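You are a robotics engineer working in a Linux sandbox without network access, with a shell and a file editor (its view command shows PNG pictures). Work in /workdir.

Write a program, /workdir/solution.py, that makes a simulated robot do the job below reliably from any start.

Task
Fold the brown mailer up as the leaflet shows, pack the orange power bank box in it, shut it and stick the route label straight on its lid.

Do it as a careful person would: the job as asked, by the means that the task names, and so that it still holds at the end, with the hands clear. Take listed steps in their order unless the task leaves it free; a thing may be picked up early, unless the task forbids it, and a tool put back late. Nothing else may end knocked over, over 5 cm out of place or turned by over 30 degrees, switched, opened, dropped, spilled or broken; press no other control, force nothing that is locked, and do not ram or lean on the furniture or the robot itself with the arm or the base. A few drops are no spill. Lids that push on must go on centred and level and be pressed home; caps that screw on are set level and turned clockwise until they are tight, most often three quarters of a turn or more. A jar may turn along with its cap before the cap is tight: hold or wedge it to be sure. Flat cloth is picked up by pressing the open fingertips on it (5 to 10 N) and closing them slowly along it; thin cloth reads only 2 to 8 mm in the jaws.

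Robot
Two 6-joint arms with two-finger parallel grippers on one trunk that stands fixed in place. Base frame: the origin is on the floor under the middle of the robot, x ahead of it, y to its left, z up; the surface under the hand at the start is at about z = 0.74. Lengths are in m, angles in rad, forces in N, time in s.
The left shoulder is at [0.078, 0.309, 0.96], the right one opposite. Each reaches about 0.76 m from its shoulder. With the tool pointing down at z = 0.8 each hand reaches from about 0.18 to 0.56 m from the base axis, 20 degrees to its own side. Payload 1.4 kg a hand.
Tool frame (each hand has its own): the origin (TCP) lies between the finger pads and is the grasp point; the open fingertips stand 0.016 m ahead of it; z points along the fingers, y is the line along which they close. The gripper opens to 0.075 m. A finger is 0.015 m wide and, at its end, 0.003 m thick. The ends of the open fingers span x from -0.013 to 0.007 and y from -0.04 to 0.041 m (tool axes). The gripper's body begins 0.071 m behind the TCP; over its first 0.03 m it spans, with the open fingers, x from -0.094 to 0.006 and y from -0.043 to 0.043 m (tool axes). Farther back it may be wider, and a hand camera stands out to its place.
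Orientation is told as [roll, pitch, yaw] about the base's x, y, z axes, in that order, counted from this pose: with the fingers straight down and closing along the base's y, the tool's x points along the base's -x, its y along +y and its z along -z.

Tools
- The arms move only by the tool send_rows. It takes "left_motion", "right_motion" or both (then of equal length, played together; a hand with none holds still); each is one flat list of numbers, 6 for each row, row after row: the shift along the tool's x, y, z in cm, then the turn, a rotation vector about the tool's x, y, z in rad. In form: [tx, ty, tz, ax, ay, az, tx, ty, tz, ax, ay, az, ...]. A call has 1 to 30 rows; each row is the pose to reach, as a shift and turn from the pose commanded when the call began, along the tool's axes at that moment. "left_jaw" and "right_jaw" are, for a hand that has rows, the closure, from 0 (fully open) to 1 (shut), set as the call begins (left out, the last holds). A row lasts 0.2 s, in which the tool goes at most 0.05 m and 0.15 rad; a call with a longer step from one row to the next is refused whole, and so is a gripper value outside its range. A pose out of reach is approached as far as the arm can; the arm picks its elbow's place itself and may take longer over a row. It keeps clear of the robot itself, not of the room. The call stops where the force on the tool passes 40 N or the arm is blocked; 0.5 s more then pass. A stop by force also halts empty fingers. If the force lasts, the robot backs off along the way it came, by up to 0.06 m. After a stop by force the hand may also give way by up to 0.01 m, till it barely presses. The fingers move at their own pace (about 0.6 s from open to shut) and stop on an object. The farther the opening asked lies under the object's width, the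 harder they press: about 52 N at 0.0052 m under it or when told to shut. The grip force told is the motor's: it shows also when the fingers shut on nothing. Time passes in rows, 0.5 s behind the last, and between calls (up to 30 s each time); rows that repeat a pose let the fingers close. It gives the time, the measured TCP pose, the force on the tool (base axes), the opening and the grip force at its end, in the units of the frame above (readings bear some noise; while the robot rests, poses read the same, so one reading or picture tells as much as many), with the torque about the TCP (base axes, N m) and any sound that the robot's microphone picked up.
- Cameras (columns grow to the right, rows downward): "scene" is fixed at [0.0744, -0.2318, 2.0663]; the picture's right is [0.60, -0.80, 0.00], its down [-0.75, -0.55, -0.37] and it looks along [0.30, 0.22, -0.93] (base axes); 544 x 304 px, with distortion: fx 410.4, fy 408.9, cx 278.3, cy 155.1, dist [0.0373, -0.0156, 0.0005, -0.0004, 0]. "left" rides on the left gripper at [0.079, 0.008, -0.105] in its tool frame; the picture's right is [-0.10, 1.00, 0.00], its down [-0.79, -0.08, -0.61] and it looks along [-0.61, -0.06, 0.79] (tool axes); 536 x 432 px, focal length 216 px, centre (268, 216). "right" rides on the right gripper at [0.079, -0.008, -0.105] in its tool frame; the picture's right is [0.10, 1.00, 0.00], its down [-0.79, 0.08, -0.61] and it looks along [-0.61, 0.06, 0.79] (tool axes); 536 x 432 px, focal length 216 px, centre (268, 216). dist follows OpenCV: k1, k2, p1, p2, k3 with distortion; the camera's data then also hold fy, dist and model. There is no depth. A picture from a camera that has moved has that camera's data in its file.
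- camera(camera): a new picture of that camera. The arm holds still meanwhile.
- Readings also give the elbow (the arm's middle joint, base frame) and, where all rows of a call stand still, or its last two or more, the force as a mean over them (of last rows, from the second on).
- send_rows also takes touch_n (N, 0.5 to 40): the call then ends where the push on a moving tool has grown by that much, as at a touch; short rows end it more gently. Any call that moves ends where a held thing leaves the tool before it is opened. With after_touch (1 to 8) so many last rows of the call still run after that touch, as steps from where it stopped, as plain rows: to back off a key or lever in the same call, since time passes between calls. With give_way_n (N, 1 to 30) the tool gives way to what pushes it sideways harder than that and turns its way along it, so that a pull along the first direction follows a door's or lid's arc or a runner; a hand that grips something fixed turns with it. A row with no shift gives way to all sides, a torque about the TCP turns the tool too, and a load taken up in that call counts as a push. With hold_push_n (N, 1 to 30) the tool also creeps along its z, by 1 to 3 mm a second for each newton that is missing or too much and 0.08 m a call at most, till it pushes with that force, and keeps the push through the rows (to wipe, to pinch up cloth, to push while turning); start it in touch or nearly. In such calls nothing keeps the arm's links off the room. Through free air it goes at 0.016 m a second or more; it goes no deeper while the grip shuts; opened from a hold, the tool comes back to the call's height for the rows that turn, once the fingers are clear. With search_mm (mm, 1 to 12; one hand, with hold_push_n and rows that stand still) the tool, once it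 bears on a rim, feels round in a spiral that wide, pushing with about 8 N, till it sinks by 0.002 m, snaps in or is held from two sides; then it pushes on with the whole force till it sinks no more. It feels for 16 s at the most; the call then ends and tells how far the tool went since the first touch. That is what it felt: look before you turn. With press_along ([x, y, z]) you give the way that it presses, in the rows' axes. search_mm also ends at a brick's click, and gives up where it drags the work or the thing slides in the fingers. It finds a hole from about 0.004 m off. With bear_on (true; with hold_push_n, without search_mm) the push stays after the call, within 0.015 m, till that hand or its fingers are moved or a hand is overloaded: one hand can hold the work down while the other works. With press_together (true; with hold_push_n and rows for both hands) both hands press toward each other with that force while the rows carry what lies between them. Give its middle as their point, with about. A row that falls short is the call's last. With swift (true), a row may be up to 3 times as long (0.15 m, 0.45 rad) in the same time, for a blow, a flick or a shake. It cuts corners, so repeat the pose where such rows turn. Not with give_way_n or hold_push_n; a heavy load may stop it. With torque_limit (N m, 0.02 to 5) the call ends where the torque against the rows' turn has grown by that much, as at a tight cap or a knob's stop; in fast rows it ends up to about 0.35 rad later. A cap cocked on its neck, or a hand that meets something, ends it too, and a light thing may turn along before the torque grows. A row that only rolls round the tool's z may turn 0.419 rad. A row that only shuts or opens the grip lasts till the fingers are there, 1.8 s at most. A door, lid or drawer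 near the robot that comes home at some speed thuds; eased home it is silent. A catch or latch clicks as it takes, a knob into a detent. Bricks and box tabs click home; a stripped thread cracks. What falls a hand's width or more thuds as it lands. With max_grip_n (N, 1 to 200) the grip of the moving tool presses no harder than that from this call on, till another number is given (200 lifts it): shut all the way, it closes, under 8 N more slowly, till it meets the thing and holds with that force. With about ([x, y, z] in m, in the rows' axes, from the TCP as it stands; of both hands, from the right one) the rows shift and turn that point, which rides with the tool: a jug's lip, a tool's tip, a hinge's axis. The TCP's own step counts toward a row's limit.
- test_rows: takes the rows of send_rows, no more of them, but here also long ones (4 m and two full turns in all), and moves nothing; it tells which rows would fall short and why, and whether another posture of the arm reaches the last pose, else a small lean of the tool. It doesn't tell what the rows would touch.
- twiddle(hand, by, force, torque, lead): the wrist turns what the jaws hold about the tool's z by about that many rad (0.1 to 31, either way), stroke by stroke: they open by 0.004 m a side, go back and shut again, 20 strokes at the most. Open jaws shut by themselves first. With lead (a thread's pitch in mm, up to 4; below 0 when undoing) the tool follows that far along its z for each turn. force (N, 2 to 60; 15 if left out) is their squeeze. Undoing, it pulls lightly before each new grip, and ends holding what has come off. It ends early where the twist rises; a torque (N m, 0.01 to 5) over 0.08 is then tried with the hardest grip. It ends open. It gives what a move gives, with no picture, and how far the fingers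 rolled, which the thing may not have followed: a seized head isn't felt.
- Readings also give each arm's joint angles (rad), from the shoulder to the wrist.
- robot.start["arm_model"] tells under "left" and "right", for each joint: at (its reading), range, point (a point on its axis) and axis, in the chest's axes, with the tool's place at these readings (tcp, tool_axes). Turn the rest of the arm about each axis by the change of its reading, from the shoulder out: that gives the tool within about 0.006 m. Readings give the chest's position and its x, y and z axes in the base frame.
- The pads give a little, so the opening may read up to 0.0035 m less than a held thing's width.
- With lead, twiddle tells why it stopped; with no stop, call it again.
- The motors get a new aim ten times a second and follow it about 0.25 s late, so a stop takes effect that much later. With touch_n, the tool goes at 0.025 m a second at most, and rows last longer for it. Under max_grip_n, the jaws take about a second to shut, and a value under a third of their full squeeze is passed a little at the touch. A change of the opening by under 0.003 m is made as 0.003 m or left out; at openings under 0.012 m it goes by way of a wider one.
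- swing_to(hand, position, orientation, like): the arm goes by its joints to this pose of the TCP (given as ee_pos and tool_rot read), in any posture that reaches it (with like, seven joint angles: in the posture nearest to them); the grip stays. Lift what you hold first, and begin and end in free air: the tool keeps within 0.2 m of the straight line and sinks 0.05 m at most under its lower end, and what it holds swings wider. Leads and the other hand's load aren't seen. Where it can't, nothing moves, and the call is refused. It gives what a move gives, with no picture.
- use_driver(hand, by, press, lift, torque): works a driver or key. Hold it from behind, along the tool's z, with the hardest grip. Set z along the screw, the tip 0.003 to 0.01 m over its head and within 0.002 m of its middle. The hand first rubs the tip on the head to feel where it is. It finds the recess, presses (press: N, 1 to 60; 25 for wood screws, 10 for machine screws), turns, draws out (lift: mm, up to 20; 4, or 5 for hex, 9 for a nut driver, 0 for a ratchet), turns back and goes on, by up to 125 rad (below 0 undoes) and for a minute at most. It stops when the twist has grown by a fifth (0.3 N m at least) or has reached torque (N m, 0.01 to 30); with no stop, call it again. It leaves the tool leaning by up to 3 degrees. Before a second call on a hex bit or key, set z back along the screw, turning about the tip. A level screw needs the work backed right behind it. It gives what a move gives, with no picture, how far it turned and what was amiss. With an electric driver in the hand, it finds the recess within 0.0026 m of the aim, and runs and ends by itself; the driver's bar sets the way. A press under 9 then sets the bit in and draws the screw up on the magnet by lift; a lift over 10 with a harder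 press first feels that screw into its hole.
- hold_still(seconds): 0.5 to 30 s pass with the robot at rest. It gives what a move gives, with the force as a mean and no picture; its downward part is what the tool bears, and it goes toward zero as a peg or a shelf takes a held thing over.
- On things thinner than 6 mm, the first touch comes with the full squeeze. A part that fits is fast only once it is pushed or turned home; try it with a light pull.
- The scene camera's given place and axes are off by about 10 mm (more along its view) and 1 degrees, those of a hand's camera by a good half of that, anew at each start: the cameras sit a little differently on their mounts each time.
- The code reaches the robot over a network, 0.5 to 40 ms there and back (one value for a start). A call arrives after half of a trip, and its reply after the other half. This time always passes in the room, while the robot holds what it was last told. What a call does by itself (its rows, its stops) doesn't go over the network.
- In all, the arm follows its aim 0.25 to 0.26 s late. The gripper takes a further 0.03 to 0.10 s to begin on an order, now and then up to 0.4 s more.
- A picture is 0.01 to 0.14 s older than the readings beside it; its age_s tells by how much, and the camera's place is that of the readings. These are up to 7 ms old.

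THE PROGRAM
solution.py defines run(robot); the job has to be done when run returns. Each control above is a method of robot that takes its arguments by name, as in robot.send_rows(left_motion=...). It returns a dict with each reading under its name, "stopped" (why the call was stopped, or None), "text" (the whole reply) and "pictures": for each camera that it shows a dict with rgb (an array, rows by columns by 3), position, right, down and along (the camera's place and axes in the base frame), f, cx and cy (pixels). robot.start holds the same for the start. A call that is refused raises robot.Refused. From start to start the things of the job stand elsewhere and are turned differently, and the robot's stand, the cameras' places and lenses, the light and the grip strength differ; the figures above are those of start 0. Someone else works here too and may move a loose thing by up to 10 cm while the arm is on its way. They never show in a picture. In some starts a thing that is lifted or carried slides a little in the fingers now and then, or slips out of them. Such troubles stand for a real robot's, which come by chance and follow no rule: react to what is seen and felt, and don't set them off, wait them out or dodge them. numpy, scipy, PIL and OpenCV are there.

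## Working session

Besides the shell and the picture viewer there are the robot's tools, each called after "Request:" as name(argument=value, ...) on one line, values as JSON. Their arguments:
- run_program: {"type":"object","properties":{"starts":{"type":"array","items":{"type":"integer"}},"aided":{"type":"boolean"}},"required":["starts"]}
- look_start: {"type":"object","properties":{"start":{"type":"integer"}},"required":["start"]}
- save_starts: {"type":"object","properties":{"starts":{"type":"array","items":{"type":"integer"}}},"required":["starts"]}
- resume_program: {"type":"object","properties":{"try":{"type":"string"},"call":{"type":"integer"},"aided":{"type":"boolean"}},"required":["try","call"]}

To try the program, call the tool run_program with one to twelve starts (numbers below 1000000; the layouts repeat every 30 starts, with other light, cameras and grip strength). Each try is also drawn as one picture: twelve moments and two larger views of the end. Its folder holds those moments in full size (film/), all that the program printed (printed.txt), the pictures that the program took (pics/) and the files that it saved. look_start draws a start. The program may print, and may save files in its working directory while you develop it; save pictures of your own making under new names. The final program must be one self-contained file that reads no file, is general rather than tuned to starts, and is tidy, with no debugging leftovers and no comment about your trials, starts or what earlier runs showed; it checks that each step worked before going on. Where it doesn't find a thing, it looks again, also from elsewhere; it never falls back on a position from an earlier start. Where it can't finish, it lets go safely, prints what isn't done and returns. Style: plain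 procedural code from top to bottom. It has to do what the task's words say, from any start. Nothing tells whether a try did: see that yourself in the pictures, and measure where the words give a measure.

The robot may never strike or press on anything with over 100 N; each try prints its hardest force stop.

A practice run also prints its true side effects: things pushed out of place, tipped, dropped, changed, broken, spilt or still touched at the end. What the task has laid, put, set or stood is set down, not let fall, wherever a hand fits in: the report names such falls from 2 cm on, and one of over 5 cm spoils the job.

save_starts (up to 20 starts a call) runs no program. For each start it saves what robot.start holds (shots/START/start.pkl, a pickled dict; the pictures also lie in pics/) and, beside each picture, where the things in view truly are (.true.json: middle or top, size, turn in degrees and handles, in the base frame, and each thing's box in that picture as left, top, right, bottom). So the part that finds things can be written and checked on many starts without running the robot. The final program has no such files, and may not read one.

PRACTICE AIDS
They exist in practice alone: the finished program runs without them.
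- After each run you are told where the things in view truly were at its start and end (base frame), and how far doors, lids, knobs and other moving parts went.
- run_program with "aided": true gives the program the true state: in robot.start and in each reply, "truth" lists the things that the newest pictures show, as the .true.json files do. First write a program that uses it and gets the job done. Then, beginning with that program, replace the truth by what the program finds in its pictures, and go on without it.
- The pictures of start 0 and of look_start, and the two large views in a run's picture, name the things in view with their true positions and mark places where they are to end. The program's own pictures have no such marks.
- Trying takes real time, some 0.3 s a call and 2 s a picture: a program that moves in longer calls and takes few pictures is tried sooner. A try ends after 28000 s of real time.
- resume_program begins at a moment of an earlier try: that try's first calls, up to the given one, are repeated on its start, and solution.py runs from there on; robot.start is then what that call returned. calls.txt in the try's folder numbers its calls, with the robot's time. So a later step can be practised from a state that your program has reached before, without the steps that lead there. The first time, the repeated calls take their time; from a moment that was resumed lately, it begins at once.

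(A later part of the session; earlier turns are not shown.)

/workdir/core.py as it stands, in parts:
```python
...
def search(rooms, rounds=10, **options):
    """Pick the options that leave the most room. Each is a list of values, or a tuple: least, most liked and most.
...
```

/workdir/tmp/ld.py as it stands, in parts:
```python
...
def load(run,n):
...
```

View /workdir/tmp/b.png

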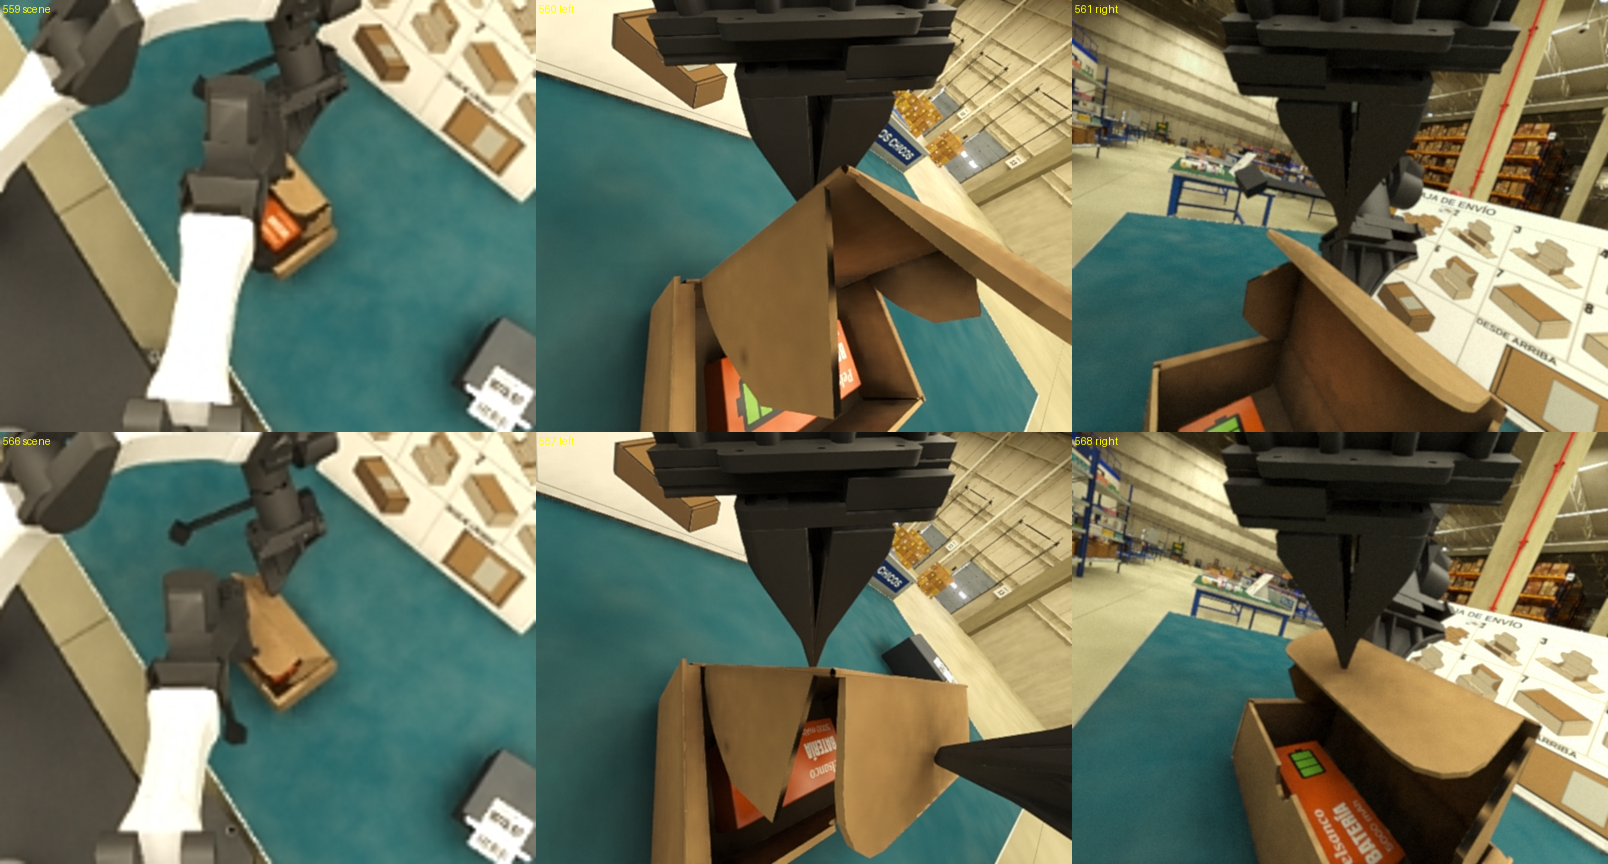

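View /workdir/tmp/a.png

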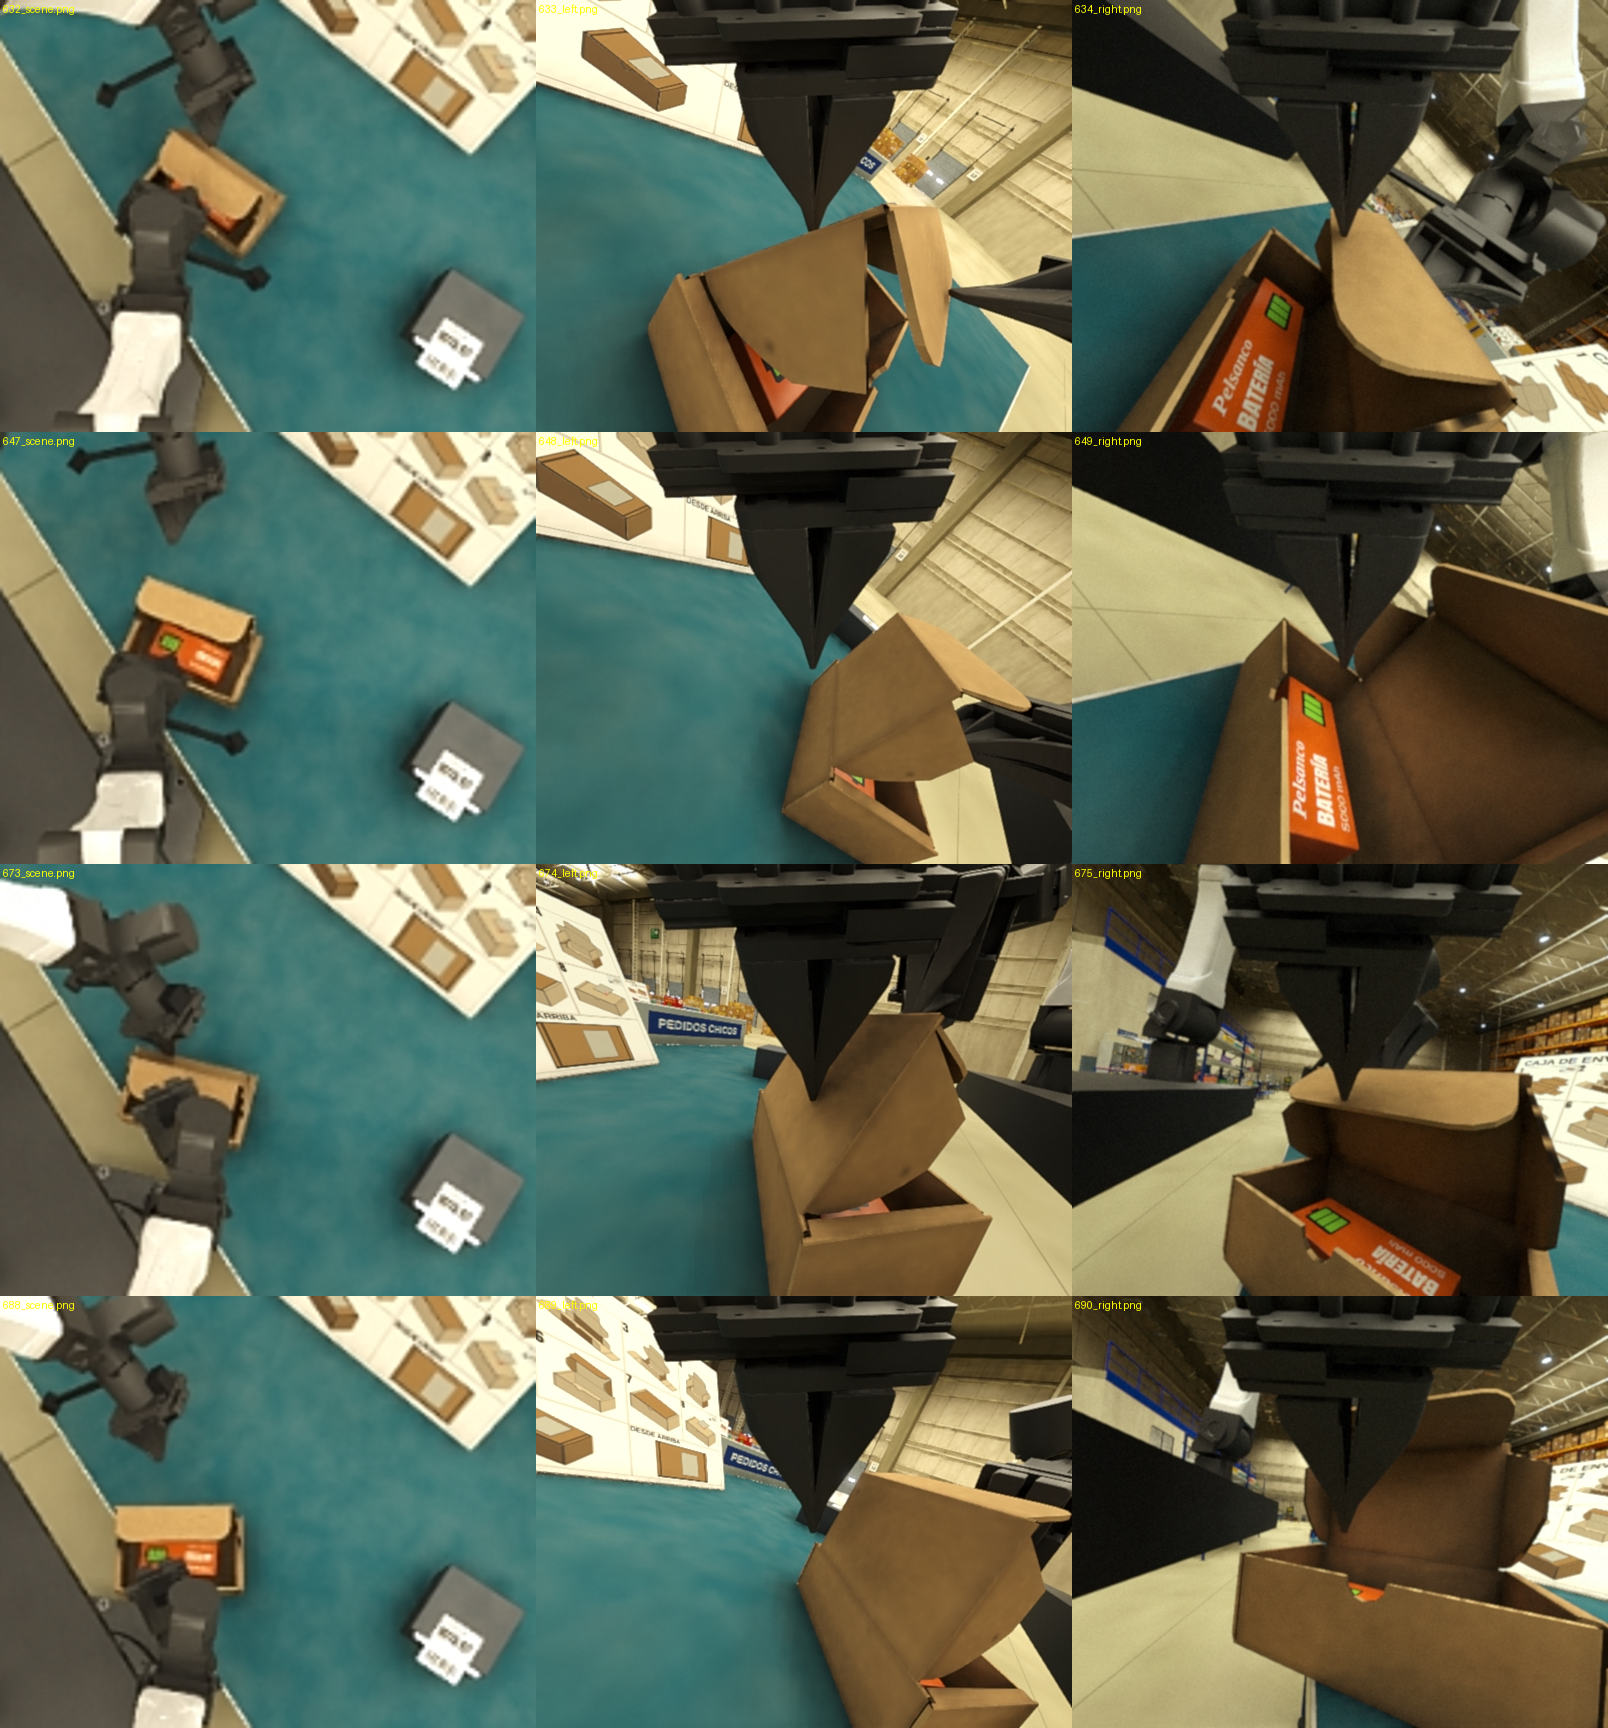

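```bash
cd /workdir && cat > tmp/wings.py <<'E'
import glob,pickle,re,sys
sys.path.insert(0,'/workdir')
for d in sorted(glob.glob('/workdir/runs/1[01][0-9]_start*')+glob.glob('/workdir/runs/09[4-9]_start*')):
    try: L=open(d+'/log.txt').read().split('\n')
    except: continue
    idx=[i for i,l in enumerate(L) if l.startswith('==') and 'shut_lid' in l]
    if not idx: continue
    n=int(L[idx[0]].split()[1]); sn=pickle.load(open(d+'/snaps.pkl','rb'))[n]
    T=sn['truth']; m=sn['S']['mailer']
    txt='\n'.join(L[:idx[0]])
    mx={k:max([int(v) for v in re.findall(r'wi'+re.escape(k)+r'=(-?\d+)',txt)] or [0]) for k in '+-'}
    j=next(i for i in range(idx[0]+1,len(L)) if L[i].startswith(('==','end')))
    seg=[l for l in L[idx[0]:j] if 'drive' in l]
    li=[]; cur=0; tu=0;tus=[]
    for l in seg:
        r=re.search(r' li=(\d+)',l); cur=int(r[1]) if r else cur; li.append(cur)
        r=re.search(r' tu=(\d+)',l); tu=int(r[1]) if r else tu; tus.append(tu)
    print(d.split('/')[-1].ljust(16),' '.join('w%s %d>%.0f est %.0f'%(k,mx[k],T['brown mailer '+s+' lid wing']['now'],m.folds['wing'+k]) for k,s in (('+','right'),('-','left'))),'tu %.0f'%T['brown mailer tuck flap']['now'],'lid',li[2:3],li[-3:],'tuck',tus[-3:],'FAIL' if any('went wrong' in l for l in L[idx[0]:j]) else '')
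E
python tmp/wings.py
```

```text
097_start21      w+ 146>86 est 86 w- 156>92 est 92 tu 62 lid [34] [55, 60, 63] tuck [116, 116, 107] 
097_start39      w+ 153>90 est 89 w- 154>91 est 91 tu 63 lid [8] [2, 2, 2] tuck [64, 64, 64] 
097_start45      w+ 152>90 est 88 w- 161>94 est 88 tu 65 lid [8] [3, 3, 3] tuck [65, 65, 65] 
097_start5       w+ 153>90 est 93 w- 148>88 est 88 tu 65 lid [7] [3, 3, 3] tuck [0, 0, 0] 
097_start50      w+ 155>92 est 94 w- 155>91 est 92 tu 63 lid [6] [3, 3, 3] tuck [0, 0, 0] 
098_start60      w+ 157>89 est 91 w- 145>86 est 88 tu 64 lid [30] [47, 56, 60] tuck [118, 114, 107] 
098_start63      w+ 149>89 est 90 w- 157>93 est 88 tu 59 lid [35] [52, 62, 62] tuck [113, 108, 108] 
098_start71      w+ 151>89 est 87 w- 158>94 est 95 tu 64 lid [31] [44, 58, 62] tuck [114, 114, 106] FAIL
098_start74      w+ 156>93 est 94 w- 160>95 est 96 tu 66 lid [28] [50, 60, 62] tuck [115, 113, 106] 
098_start83      w+ 152>90 est 91 w- 156>92 est 94 tu 63 lid [29] [47, 58, 62] tuck [120, 118, 106] 
099_start121     w+ 159>94 est 93 w- 160>95 est 96 tu 64 lid [32] [45, 58, 61] tuck [117, 114, 110] 
099_start123     w+ 150>90 est 91 w- 156>93 est 95 tu 62 lid [32] [48, 57, 62] tuck [115, 112, 106] 
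099_start124     w+ 148>88 est 86 w- 164>97 est 99 tu 63 lid [30] [48, 56, 60] tuck [115, 115, 107] 
099_start126     w+ 152>90 est 91 w- 156>93 est 95 tu 64 lid [30] [51, 63, 65] tuck [114, 114, 109] 
099_start128     w+ 158>94 est 95 w- 154>91 est 93 tu 64 lid [32] [50, 61, 63] tuck [112, 109, 105] 
099_start133     w+ 151>89 est 88 w- 167>99 est 99 tu 63 lid [28] [44, 56, 63] tuck [116, 116, 108] 
099_start136     w+ 155>92 est 91 w- 151>86 est 88 tu 63 lid [27] [49, 62, 63] tuck [116, 116, 112] 
099_start137     w+ 155>92 est 94 w- 156>91 est 91 tu 65 lid [29] [47, 56, 63] tuck [115, 115, 107] 
100_start139     w+ 157>94 est 92 w- 154>91 est 92 tu 63 lid [28] [53, 60, 65] tuck [118, 118, 110] 
100_start144     w+ 147>87 est 88 w- 154>92 est 94 tu 64 lid [27] [52, 56, 65] tuck [114, 114, 105] 
100_start146     w+ 147>87 est 86 w- 153>90 est 90 tu 64 lid [30] [48, 58, 64] tuck [112, 109, 106] 
100_start148     w+ 150>89 est 87 w- 164>98 est 97 tu 63 lid [28] [52, 57, 62] tuck [114, 114, 107] 
100_start149     w+ 146>86 est 84 w- 156>93 est 93 tu 64 lid [27] [46, 54, 63] tuck [116, 115, 107] 
105_start108     w+ 152>90 est 91 w- 156>91 est 92 tu 64 lid [30] [51, 60, 65] tuck [116, 116, 105] 
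105_start138     w+ 160>91 est 91 w- 158>93 est 87 tu 64 lid [33] [44, 55, 61] tuck [116, 114, 106] 
105_start145     w+ 156>92 est 94 w- 160>94 est 97 tu 63 lid [32] [44, 56, 59] tuck [118, 116, 108] 
105_start163     w+ 147>88 est 88 w- 154>90 est 87 tu 64 lid [28] [48, 58, 63] tuck [121, 118, 109] 
105_start186     w+ 152>90 est 91 w- 155>91 est 90 tu 63 lid [29] [51, 58, 68] tuck [115, 115, 107] 
105_start500009  w+ 154>91 est 92 w- 158>94 est 94 tu 63 lid [29] [46, 56, 66] tuck [120, 120, 111] 
106_start103     w+ 150>89 est 91 w- 159>94 est 95 tu 63 lid [29] [50, 60, 64] tuck [118, 115, 106] 
106_start147     w+ 155>92 est 93 w- 158>94 est 97 tu 66 lid [31] [44, 57, 68] tuck [115, 115, 104] 
106_start155     w+ 150>88 est 88 w- 164>96 est 98 tu 64 lid [27] [48, 62, 66] tuck [115, 111, 107] 
106_start170     w+ 159>92 est 92 w- 157>92 est 88 tu 64 lid [30] [46, 58, 62] tuck [120, 116, 110] 
106_start182     w+ 152>90 est 91 w- 160>92 est 92 tu 63 lid [30] [51, 59, 63] tuck [116, 113, 108] 
106_start500010  w+ 161>96 est 96 w- 158>93 est 94 tu 62 lid [32] [48, 55, 65] tuck [117, 117, 107] 
106_start90017   w+ 158>94 est 94 w- 153>91 est 87 tu 66 lid [29] [47, 55, 62] tuck [116, 116, 107] 
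112_start211     w+ 153>89 est 88 w- 158>95 est 97 tu 64 lid [30] [52, 62, 62] tuck [106, 106, 106] 
112_start233     w+ 150>89 est 90 w- 161>96 est 96 tu 64 lid [27] [46, 54, 57] tuck [114, 114, 109] FAIL
112_start255     w+ 155>92 est 93 w- 158>95 est 97 tu 64 lid [28] [48, 59, 62] tuck [114, 114, 107] 
```

```bash
cd /workdir && cat src/g_observe.py; bash tmp/lg.sh 112 233 593 620 200 | sed 's/pack_and_shut:2958>//'
```

```text
# ---------------------------------------------------------------- looking round

def looks_at(hand, target, near, far, lowest, highest=85):
    """Random postures, well clear of everything, in which the hand's camera looks at a point from between two distances."""
    random, n = np.random.default_rng(2), 2500
    bearing, rise = random.uniform(0, 360, (n, 1)), random.uniform(lowest, highest, (n, 1))
    out = cos(rise) * (cos(bearing) * X + sin(bearing) * Y) + sin(rise) * Z
    lens = pointing(random.normal(0, 0.1, (n, 3)) - out, X + 0.01 * Y, random.uniform(0, 360, (n, 1))) @ turn(X, -15)
    q = posture(hand, pose(target + out * random.uniform(near, far, (n, 1)), lens) @ inverse(S.arm[hand].mount))
    q = q[(joint_margin(q) > 0.1) & (q[:, 2] > 0.6)]
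    return q[clearance(hand, q, OPEN, obstacles() + blocks_of(S.mailer)) > 32]


def park_free_hands():
    for hand in HANDS:
        if not S.arm[hand].busy:
            park(hand)


def find(finder, what):
    """Find a thing in the scene picture; failing that with the free hands parked, and then from their cameras."""
    tours = [(hand, out) for out in (450, 130, 300) for hand in HANDS if not S.arm[hand].busy]
    for camera, out in 2 * [('scene', None)] + tours:
        if camera != 'scene':
            for q in looks_at(camera, np.array([450, -out * SIDE[camera], TABLE]), 340, 460, 55)[S.failures % 3:][:1]:
                travel(camera, q)
        found = finder(look(camera))
        if found is not None:
            return found
        park_free_hands()
    raise Failed(f'{what} is not to be seen')


def survey():
    """Find everything on the table."""
    for hand in HANDS:
        park(hand, OPEN)
    S.edges = find(find_table, 'the table')
    S.things['leaflet'] = (find(find_leaflet, 'the leaflet') @ LEAFLET_AT, LEAFLET)
    S.things['feeder'] = (find(find_feeder, 'the label feeder') @ FEEDER_AT, FEEDER)
    S.mailer = mailer(find(find_blank, 'the mailer'), FLAT)
    S.things['bank'] = (find(find_bank, 'the power bank box'), BANK)


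def find_table_ends():
    """The scene camera may not show the whole length of the table, so let the parked hands look too."""
    for hand in HANDS:
        seen = find_table(look(hand), 2000)
        if seen is not None:
            S.edges[:, 1] = min(S.edges[0, 1], seen[0, 1]), max(S.edges[1, 1], seen[1, 1])


def hidden(eye, points, balls):
    rays = points - eye
    shares = np.clip((balls[0] - eye) @ rays.T / (rays ** 2).sum(1), 0, 1)
    return (np.linalg.norm(eye + shares[..., None] * rays - balls[0][:, None], axis=-1) < balls[1][:, None]).any(0)


def doubt_left(hand, q, m, spread):
    """How unsure the mailer's pose and creases would still be after a picture from a posture."""
    view, own = view_from(hand, forward(hand, q)), arm_balls(hand, q, S.arm[hand].gap)
    eye, edges = view.T[:3, 3], visible_edges(view, m, slice(None, None, 2))
    seen = ~hidden(eye, edges.points, (own[0][:18], own[1][:18] + 3)) & ~hidden(eye, edges.points, balls_now(OTHER[hand]))
    backed = edges.clear & table_behind(eye, edges.points - eye)
    camera, rates = edge_rates(view, edges, m)
    J = np.c_[rates, camera]
    information = (J.T * seen * np.where(backed, 1, 0.04)) @ J + np.diag(np.r_[spread, spreads(1.3, 0.3)] ** -2.0)
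    return np.sqrt(np.diag(np.linalg.inv(information)))[:len(spread)]


def take_best_view(hands, m, doubts, highest=85):
    """Bring one of some hands to where its camera tells most about the creases that are in doubt."""
    spread, names = mailer_spread(2.5, 1, doubts), [name for name in doubts if doubts[name] > 4]
    target = np.mean([(m.poses[name] @ MIDDLE[name])[:3, 3] for name in names], 0)
    wanted = [5 + NAMES.index(name) for name in names]

    def cost(choice):
        hand, q = choice
        return np.log(1 + doubt_left(hand, q, m, spread)[wanted] ** 2).mean() + 0.12 * np.linalg.norm(q - S.arm[hand].q)

    choices = [(hand, q) for hand in hands if not S.arm[hand].busy
               for q in looks_at(hand, target, 170, 330, 12, highest)[:70 // len(hands)]]
    for hand, q in sorted(choices, key=cost)[:3]:
        try:
            return travel(hand, q)
        except Failed:
            continue


def shows_mailer(hand):
    view = view_from(hand, tool_pose(hand))
    return visible_edges(view, S.mailer, slice(None, None, 2)).clear.sum() > 25 and pixel_size(view, S.mailer.box) < 2


def best_fit(views, m, shift, doubts, guesses):
    spread = mailer_spread(shift, shift / 2.5, doubts)
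    fits = [track_mailer(views, folded(m, guess | S.fixed), spread) for guess in ({}, *guesses)]
    if 4 < m.folds['back'] < 33:
        spread = np.maximum(spread, np.r_[spreads([0, 0, 4], [3, 3, 0]), mailer_spread(0, 0, {'back': 4})[6:]])
        fits.append(track_mailer(views, rocked(m, S.rock if S.rock > 3 else m.folds['back']), spread))
    return max(fits, key=lambda fit: fit.score)


def observe(folds=None, shift=2.5, eyes=(), guesses=()):
    """Find the mailer anew. `folds` gives the expected angle and its doubt for creases that have changed.

    One of the hands in `eyes` first goes to where it sees those creases best. `guesses` are other likely angles.
    """
    folds = {name: (angle, 3) for name, angle in S.mailer.folds.items() if abs(angle) > 3} | (folds or {})
    m = S.mailer = folded(S.mailer, {name: angle for name, (angle, _) in folds.items()} | S.fixed)
    doubts = {name: doubt for name, (_, doubt) in folds.items() if name not in S.fixed}
    for widen in (1, 2, 3):
        if eyes and widen == 3:
            park_free_hands()
        if eyes and widen != 2 and max(doubts.values(), default=0) > 4:
            take_best_view(eyes, m, doubts)
        views = [look('scene')] + [look(hand) for hand in HANDS if shows_mailer(hand)]
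        if widen > 1:
            m = moved(m, search_mailer(views[0], m, [(130, 10, 42, 6), (8, 2, 6, 2)])[0])
            doubts |= {name: max(doubts.get(name, 0), 7) for name in ('lid', 'tuck') if name not in S.fixed}
        fit = best_fit(views, m, shift, {name: doubt * widen for name, doubt in doubts.items()}, guesses)
        if fit.count > 60 and fit.misfit < 0.03 * widen:
            S.mailer, S.rock = folded(levelled(fit.mailer), S.fixed), -np.degrees(fit.mailer.box[2, 1])
            return
    raise Failed('the mailer does not look as expected')


def sprung(folds):
    """Roughly where creases spring back to from some angles."""
    return {name: 0.6 * angle for name, angle in folds.items()}


def make_room(hand, ways):
    """Park the other hand, if it is free and in the way."""
    other = OTHER[hand]
    if not S.arm[other].busy and gap_between(stance_at(hand, ways, OPEN), stance_now(other)) < 32:
        park(other)


def reach(hand, ways, gap):
    """Travel to the first of some waypoints."""
    make_room(hand, ways)
    travel(hand, posture(hand, pose_of(ways[0])), gap)
    return ways


def approach(hand, ways_for, gap):
    """Travel to the first of the waypoints that ways_for(mailer) gives, look again from there, and give them anew."""
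    before = reach(hand, ways_for(S.mailer), gap)
    observe()
    ways = ways_for(S.mailer)
    if np.linalg.norm(ways[0].p - before[0].p) > 20:
        raise Failed('the mailer was moved')
    return ways


def grasp(hand, force, least, most):
    """Shut the jaws, and check by their opening that they hold what they should."""
    set_jaws(hand, 0, force)
    wait(0.5)
    if not least < S.arm[hand].gap < most:
        raise Failed(f'the {hand} hand got no proper grip')
    S.arm[hand].busy = True


def let_go(hand, gap=30, back=50):
    if S.arm[hand].push.any():
        move({hand: [shifted(way_now(hand))]})
    set_jaws(hand, gap, 200)
    S.arm[hand].busy, S.arm[hand].load = False, NO_LOAD
    move({hand: [shifted(way_now(hand), back=back)]}, 80)


def back_off(hand):
    """Let go of what a hand holds, and draw it back. The power bank box is set down first; the label is kept."""
    arm, blocks = S.arm[hand], obstacles() + blocks_of(S.mailer)
    if hand == 'right' and S.label_taken:
        return
    if holds_bank(hand):
        put_bank_back(hand)
    move({hand: [shifted(way_now(hand))]})
    set_jaws(hand, min(OPEN, arm.gap + 20) * (arm.gap > 1), 200)
    arm.busy, arm.load = False, NO_LOAD
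    if clearance(hand, arm.q, arm.gap, blocks) < 25:
        retreats = [shifted(way_now(hand), up * Z - SIDE[hand] * out * Y, back) for up, out, back in
                    ((12, 0, 45), (45, 0, 15), (10, 40, 25), (50, 0, 0), (5, 50, 0), (20, 0, 15))]
        q = posture(hand, np.array([pose_of(w) for w in retreats]))
        own = stance(hand, q, motor_aims(hand, q), arm.gap)
        rooms = np.minimum.reduce([300 * joint_margin(q), gap_to_body(own), gap_between(own, stance_now(OTHER[hand]))])
        retreat = [retreats[np.argmax(np.nan_to_num(rooms, nan=-300).clip(max=4))]]
        if gap_to_blocks(balls_now(OTHER[hand]), blocks) > 15:
            make_room(hand, retreat)
        move({hand: retreat}, 60)


def with_both_hands(action):
    """Do something with each hand; one that cannot tries again after the other."""
    waiting = sorted(HANDS, key=lambda hand: S.arm[hand].busy)
    for _ in range(4):
        if waiting:
            try:
                action(waiting[0])
                del waiting[0]
            except Failed as reason:
                print(f'{action.__name__} went wrong: {reason}')
                waiting.reverse()


def attempt(step, *arguments):
    """Run one step; if it goes wrong, back off and see how things stand.

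    A step notes in S.unsure the creases that it has begun to work on, with the angles that they are to take.
    """
    S.last_step, S.failed_step, S.unsure = step, None, {}
    S.tries[step] += 1
    try:
        step(*arguments)
    except Failed as reason:
        print(f'{step.__name__} went wrong: {reason}')
        S.failed_step, S.failures = step, S.failures + 1
        with_both_hands(back_off)
        take_stock()
        with_both_hands(park)
        take_stock()


def take_stock():
    folds = {name: (S.mailer.folds[name], 6) for name in ('front', 'back', 'lid', 'tuck')}
    folds |= {name: (angle, 16) for name, angle in S.unsure.items()}
    try:
        observe(folds, 10, HANDS, [S.mailer.folds, sprung(S.unsure)])
    except Failed as reason:
        print(reason)
    if 'bank' not in S.things and not S.packed:
        S.things['bank'] = (find(find_bank, 'the power bank box'), BANK)
obs 593 sl err(1,0,-0) 
== 593 fold_wing + at (427,130,-82) t=1010 cpu=111
plan 22 along=6 side=1 lean=-59 slant=23 lid=-16 tuck=89
594 fold_wing>hold_tuck l(-30,103,215)e(-3,1,-4)g70/0 
obs 596 sl err(1,0,-0) 
597 fold_wing>hold_tuck l(-5,102,177)e(-2,0,2)g70/0 
598 fold_wing>hold_tuck l(-6,97,180)e(0,2,1)g25/0 li=-23
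599 fold_wing>hold_tuck>grasp>set_jaws l(-6,90,180)e(-1,0,1)g2/25 tu=19 box(-0,6,-0) bank(429,134,758,98,0)
600 fold_wing>hold_tuck>grasp>wait 
601 fold_wing>hold_tuck l(-8,50,168)e(-0,1,3)g2/25 li=-16 tu=89 box(1,-2,-0)
plan 25 bearing_out=8 rise_out=25 roll_out=10 bearing=23 rise=2 roll=-1
602 fold_wing r(158,83,106)e(-3,4,-2)g0/36 
obs 605 slr err(3,2,0) 
606 fold_wing r(108,44,117)e(5,-6,-4)g0/36 wi+=43
607 fold_wing>drive r(94,36,120)e(3,-5,-4)g0/35 wi+=66
608 fold_wing>drive r(75,34,121)e(0,-0,-3)g0/36 wi+=96
609 fold_wing>drive r(61,38,120)e(-1,-1,-2)g0/36 wi+=121
610 fold_wing>drive r(53,46,116)e(-3,-2,-3)g0/36 wi+=144
611 fold_wing>drive r(51,48,117)e(-0,-0,-2)g0/35 wi+=149
612 fold_wing>wait wi+=150
613 fold_wing r(115,28,130)e(-8,17,7)g0/36 wi+=89
614 fold_wing>release_tuck l(-7,65,180)e(2,1,-0)g2/25 li=-19 tu=50 bank(427,131,758,99,0)
615 fold_wing>release_tuck>set_jaws l(-7,62,178)e(-1,1,-2)g24/0 li=-21
616 fold_wing>release_tuck l(-29,45,223)e(4,-1,5)g24/0 
617 fold_wing l(33,8,231)e(-2,-2,-1)g24/0 
obs 620 slr err(1,2,-0) 
== 620 fold_wing - at (432,129,-81) t=1059 cpu=114
plan 24 along=29 side=-1 lean=54 slant=4 lid=-16 tuck=107
```

```bash
cd /workdir && cp -r src tmp/src_112 && cp core.py tmp/core_112.py && sed -n 260,420p src/c_motion.py && grep -n "def across" -A12 src/*.py && grep -n "def crease_frame" -A10 src/*.py && grep -n "def station" -A32 src/h_carry.py && cat tmp/ld.py
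```

```text
            route = [0]
            while route[-1] != 1:
                route.append(toward[route[-1]])
            for leg in set(zip(route, route[1:])) - checked:
                if is_free(joint_path(hand, nodes[list(leg)], 3), gain).all():
                    checked.add(leg)
                else:
                    cost[leg] = cost[leg[::-1]] = 1e3
            if checked >= set(zip(route, route[1:])):
                return joint_path(hand, nodes[route])
    raise Failed(f'the {hand} hand has no free way')


def travel(hand, goal, gap=None):
    """Bring a hand through free air to a posture, and its jaws to an opening."""
    arm = S.arm[hand]
    if arm.busy and not len(arm.load):
        raise Failed(f'the {hand} hand has not let go')
    if joint_margin(goal) < -0.03:
        raise Failed(f'the {hand} hand cannot reach its goal')
    if lag_of(hand) > 25:
        restart_from_readings(hand)
        command_anew(hand)
    path = free_path(hand, goal, max(arm.gap, gap or 0), obstacles() + blocks_of(S.mailer))
    arm.q, arm.push, arm.extra = goal, np.zeros(3), 0
    send({hand: list(motor_aims(hand, np.vstack([path, goal])))}, None if gap is None else {hand: gap})
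    if arm.lost or lag_of(hand) > 25:
        command_anew(hand)


def command_anew(hand):
    """Make sure of the commanded pose by naming one. A stop changes it, and one between two calls goes untold."""
    T, S.arm[hand].lost = told_pose(hand, S.arm[hand].aim), True
    try:
        take_readings(S.robot.swing_to(hand=hand, position=(T[:3, 3] / 1e3).tolist(),
                                       orientation=Rotation.from_matrix(T[:3, :3] @ DOWN).as_euler('xyz').tolist(),
                                       like=np.insert(S.arm[hand].aim, 2, 0).tolist()))
    except S.robot.Refused:
        return
    restart_from_readings(hand, T)
    S.arm[hand].lost = False


def parking(hand):
    """A posture beside the trunk, swung out as far as it takes to leave the scene camera a clear view of the work."""
    work = GRID[35:125:6, 95:325:6].reshape(-1, 3)
    weights = np.where(np.abs(work[:, 1] - 100) < 260, 1, 0.3)

    def cost(q):
        balls, (_, shoulder, elbow, *_) = arm_balls(hand, q, OPEN), chain(hand, q)[2]
        balls = np.vstack([balls[0], np.linspace(shoulder, elbow, 5)]), np.r_[balls[1], [50] * 5] + 10
        return np.average(hidden(S.scene[:3, 3], work, balls), weights=weights) - 0.06 * q[0] + 0.2 * q[1]

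    return min((np.array([-swing, 0.05 + lean, 1.74 - 1.2 * lean, 1.36 + 0.2 * lean, 1.57, -0.36])
                for swing in np.arange(0.9, 2.35, 0.1) for lean in (0, 0.25, 0.5)), key=cost)


def park(hand, gap=None):
    if np.abs(S.arm[hand].q - S.arm[hand].parking).max() > 0.15:
        travel(hand, S.arm[hand].parking, gap)


def obstacles():
    return list(S.things.values())


# ---------------------------------------------------------------- planning

def ease(hand, ways, gap=0, blocks=(), other=None, at=None):
    """The room that a hand has along waypoints: in its joints, and to the trunk, things, blocks and the other arm.

    The fingertips may touch the table and the blocks, and the hand may come close to the thing that it is `at`.
    Postures in which the arm has been stopped before count as cramped.
    Waypoints may hold many variants; each gets its own number.
    """
    q = posture(hand, np.array(np.broadcast_arrays(*map(pose_of, ways))).reshape(len(ways), -1, 4, 4))
    aims = motor_aims(hand, q, TIP, np.array(np.broadcast_arrays(*[w.push for w in ways])).reshape(len(ways), -1, 3))
    balls, _ = own = stance(hand, q, aims, gap)
    body = (balls[0][..., 6:, :], balls[1][6:])
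    rooms = [150 * joint_margin(q), 150 * joint_margin(aims), 50 * (q[..., 2] - 0.55), gap_to_body(own),
             gap_to_table(body) + 8, gap_to_blocks(body, blocks) + 8]
    mishaps = np.exp(-((q[..., None, :] - S.arm[hand].mishaps) ** 2).sum(-1) / 0.3 ** 2).sum(-1)
    rooms.append(np.maximum(40 - 22 * mishaps, -2))
    rooms += [gap_to_blocks(balls, [block]) + (12 if name == at else -5) for name, block in S.things.items()]
    if other:
        rooms.append(gap_between(own, other))
    room = np.nan_to_num(np.min(np.broadcast_arrays(*rooms), 0), nan=-150)
    return room.min(0) - 2 * np.log(np.exp((room.min(0) - room) / 10).mean(0))


def stance_at(hand, ways, gap):
    """A stance that covers an arm at each of some waypoints, before it pushes there and while it does."""
    q = posture(hand, np.array([pose_of(w) for w in ways]))
    pushing = [motor_aims(hand, at, w.tip, w.push) for at, w in zip(q, ways) if w.push.any()]
    return as_one(stance(hand, q, np.vstack([motor_aims(hand, q)] + pushing), gap))


def search(rooms, rounds=10, **options):
    """Pick the options that leave the most room. Each is a list of values, or a tuple: least, most liked and most.

    rooms(**options) gets a column of values for each option, and gives some rooms for each row; the least counts.
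    """
    random = np.random.default_rng(S.failures)
    smooth = np.array([isinstance(option, tuple) for option in options.values()])
    liked = np.array([(o[1] - o[0]) / (o[2] - o[0]) if isinstance(o, tuple) else 0 for o in options.values()])

    def values(shares):
        return {name: mix(o[0], o[2], share) if isinstance(o, tuple) else np.array(o)[(share * len(o)).astype(int)]
                for (name, o), share in zip(options.items(), shares)}

    fresh, pool = random.random((120, len(options))), np.zeros((0, len(options) + 2))
    fresh[:16, smooth] = liked[smooth]
    for _ in range(rounds):
        room = np.min(np.broadcast_arrays(*rooms(**values(fresh.T[..., None])), fresh[:, 0] + 25), 0)
        merit = np.minimum(room, 25) - 6 * np.abs(fresh - liked)[:, smooth].sum(1)
        pool = np.vstack([pool, np.c_[merit, room, fresh]])
        pool = pool[np.argsort(-pool[:, 0])[:14]]
        if pool[0, 0] > 24:
            break
        a, b, c = pool[random.integers([[6], [14], [14]], size=(3, 40)), 2:]
        fresh = np.where(smooth, np.clip(a + 0.6 * (b - c) + random.normal(0, 0.04, a.shape), 0, 1), a)
    return SimpleNamespace(room=pool[0, 1], merit=pool[0, 0], options=values(pool[0, 2:]))


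def best_hand(planner, m):
    """The hand for which planner(m, hand) gives the better plan, and that plan."""
    return max(((hand, planner(m, hand)) for hand in HANDS), key=lambda choice: choice[1].merit)


def agreed(plan):
    """A plan's options, if it leaves enough room."""
    if plan.room < -6:
        raise Failed('there is no room for the hand')
    return plan.options


src/h_carry.py:11:def across(degrees, side, lean):
src/h_carry.py-12-    """In a crease's frame: the fingers close across the crease and point at it from an angle, leaning along it."""
src/h_carry.py-13-    return pointing(sin(lean) * Y - cos(lean) * ray(degrees), side * Y)
src/h_carry.py-14-
src/h_carry.py-15-
src/h_carry.py-16-def headroom(depth, side, lean, **_):
src/h_carry.py-17-    """The room that the leaning palm and camera have over the edge of a card that reaches `depth` past the fingertips."""
src/h_carry.py-18-    return np.ravel(np.minimum(87 * cos(lean) - 94 * sin(side * lean), 96 * cos(lean) + 79 * sin(side * lean))) - depth + 6
src/h_carry.py-19-
src/h_carry.py-20-
src/h_carry.py-21-def front_way(m, along, side, lean, angle=90, height=36, press=0):
src/h_carry.py-22-    """Gripping the front wall, with the wall at an angle."""
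src/h_carry.py-23-    grip = way(along * Y + height * ray(angle), across(angle, side, lean), push=-press * Z)
src/a_geometry.py:204:def crease_frame(m, name):
src/a_geometry.py-205-    """At a panel's crease: x along the panel when flat, y along the crease, z the way it folds."""
src/a_geometry.py-206-    return m.poses[PANELS[name][0]] @ CREASE_FRAME[name]
src/a_geometry.py-207-
src/a_geometry.py-208-
src/a_geometry.py-209-def blocks_of(m, *kinds):
src/a_geometry.py-210-    """Thin blocks, each a pose and half sizes, for all panels or those of some kinds."""
src/a_geometry.py-211-    return [(m.poses[name] @ MIDDLE[name], HALF[name]) for name in NAMES if not kinds or name.rstrip('+-') in kinds]
src/a_geometry.py-212-
src/a_geometry.py-213-
src/a_geometry.py-214-def corners_of(m):
103:def station(m, liked, planners):
104-    """A place for the mailer at which all of some plans leave room: where it is, or else near a liked place.
105-
106-    The first dozen places that are tried lie well apart; the others lie next to the best so far.
107-    """
108-    offsets = np.array(list(itertools.product(range(-80, 121, 20), range(-80, 201, 20), range(-30, 31, 10))))
109-    boxes = on_table(*(liked + offsets).T)
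110-    spare = table_room(m, boxes)
111-    cost = np.linalg.norm(offsets / [50, 70, 25], axis=1) + np.exp((25 - spare) / 10)
112-    staying = 0 if S.failed_step else 13 if S.last_step in (carry_by_front, carry_by_side) else 4
113-    box = m.box if abs(wrap(yaw_of(m.box) - liked[2])) < 38 else boxes[cost.argmin()]
114-    best, most = box, -1e3
115-
116-    def apart(T):
117-        return np.linalg.norm(np.c_[boxes[:, :2, 3] - T[:2, 3], 2.2 * wrap(liked[2] + offsets[:, 2] - yaw_of(T))], axis=1)
118-
119-    for trial in range(32):
120-        bonus = staying * (box is m.box)
121-        room = table_room(m, box) + bonus
122-        for planner in list(planners):
123-            if room > most:
124-                room = min(room, planner(moved(m, box)).room + bonus)
125-                planners = [planner] + [other for other in planners if other is not planner]
126-        if room > most:
127-            best, most = box, room
128-        if most > max(13 - 1.2 * trial, 9):
129-            break
130-        cost += 2.5 * np.exp(-(apart(box) / 45) ** 2) + 1e3 * (apart(box) < 9)
131-        box = boxes[(cost + (trial > 10) * apart(best) / 3).argmin()]
132-    return best
133-
134-
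135-def carry_leg(m, goal, grips):
import sys,pickle,os
os.environ['OMP_NUM_THREADS']='1'
sys.path.insert(0,'/workdir')
import core,harness
from core import *
from harness import I
G={}
def load(run,n):
    d=pickle.load(open(f'/workdir/runs/{run}/snaps.pkl','rb'))[n]
    S.label_taken=None; S.rock=0; S.label_off=False; vars(S).update(d['S']); S.last_step=S.failed_step=None; S.tries=collections.Counter()
    if 'gains' not in d['S']:
        if run not in G: G[run]=harness.gains_of(run)
        S.gains=G[run]
    for h in HANDS:
        S.arm[h].lens.rgb=np.zeros(S.arm[h].lens.rgb,np.float32)
    return d
```

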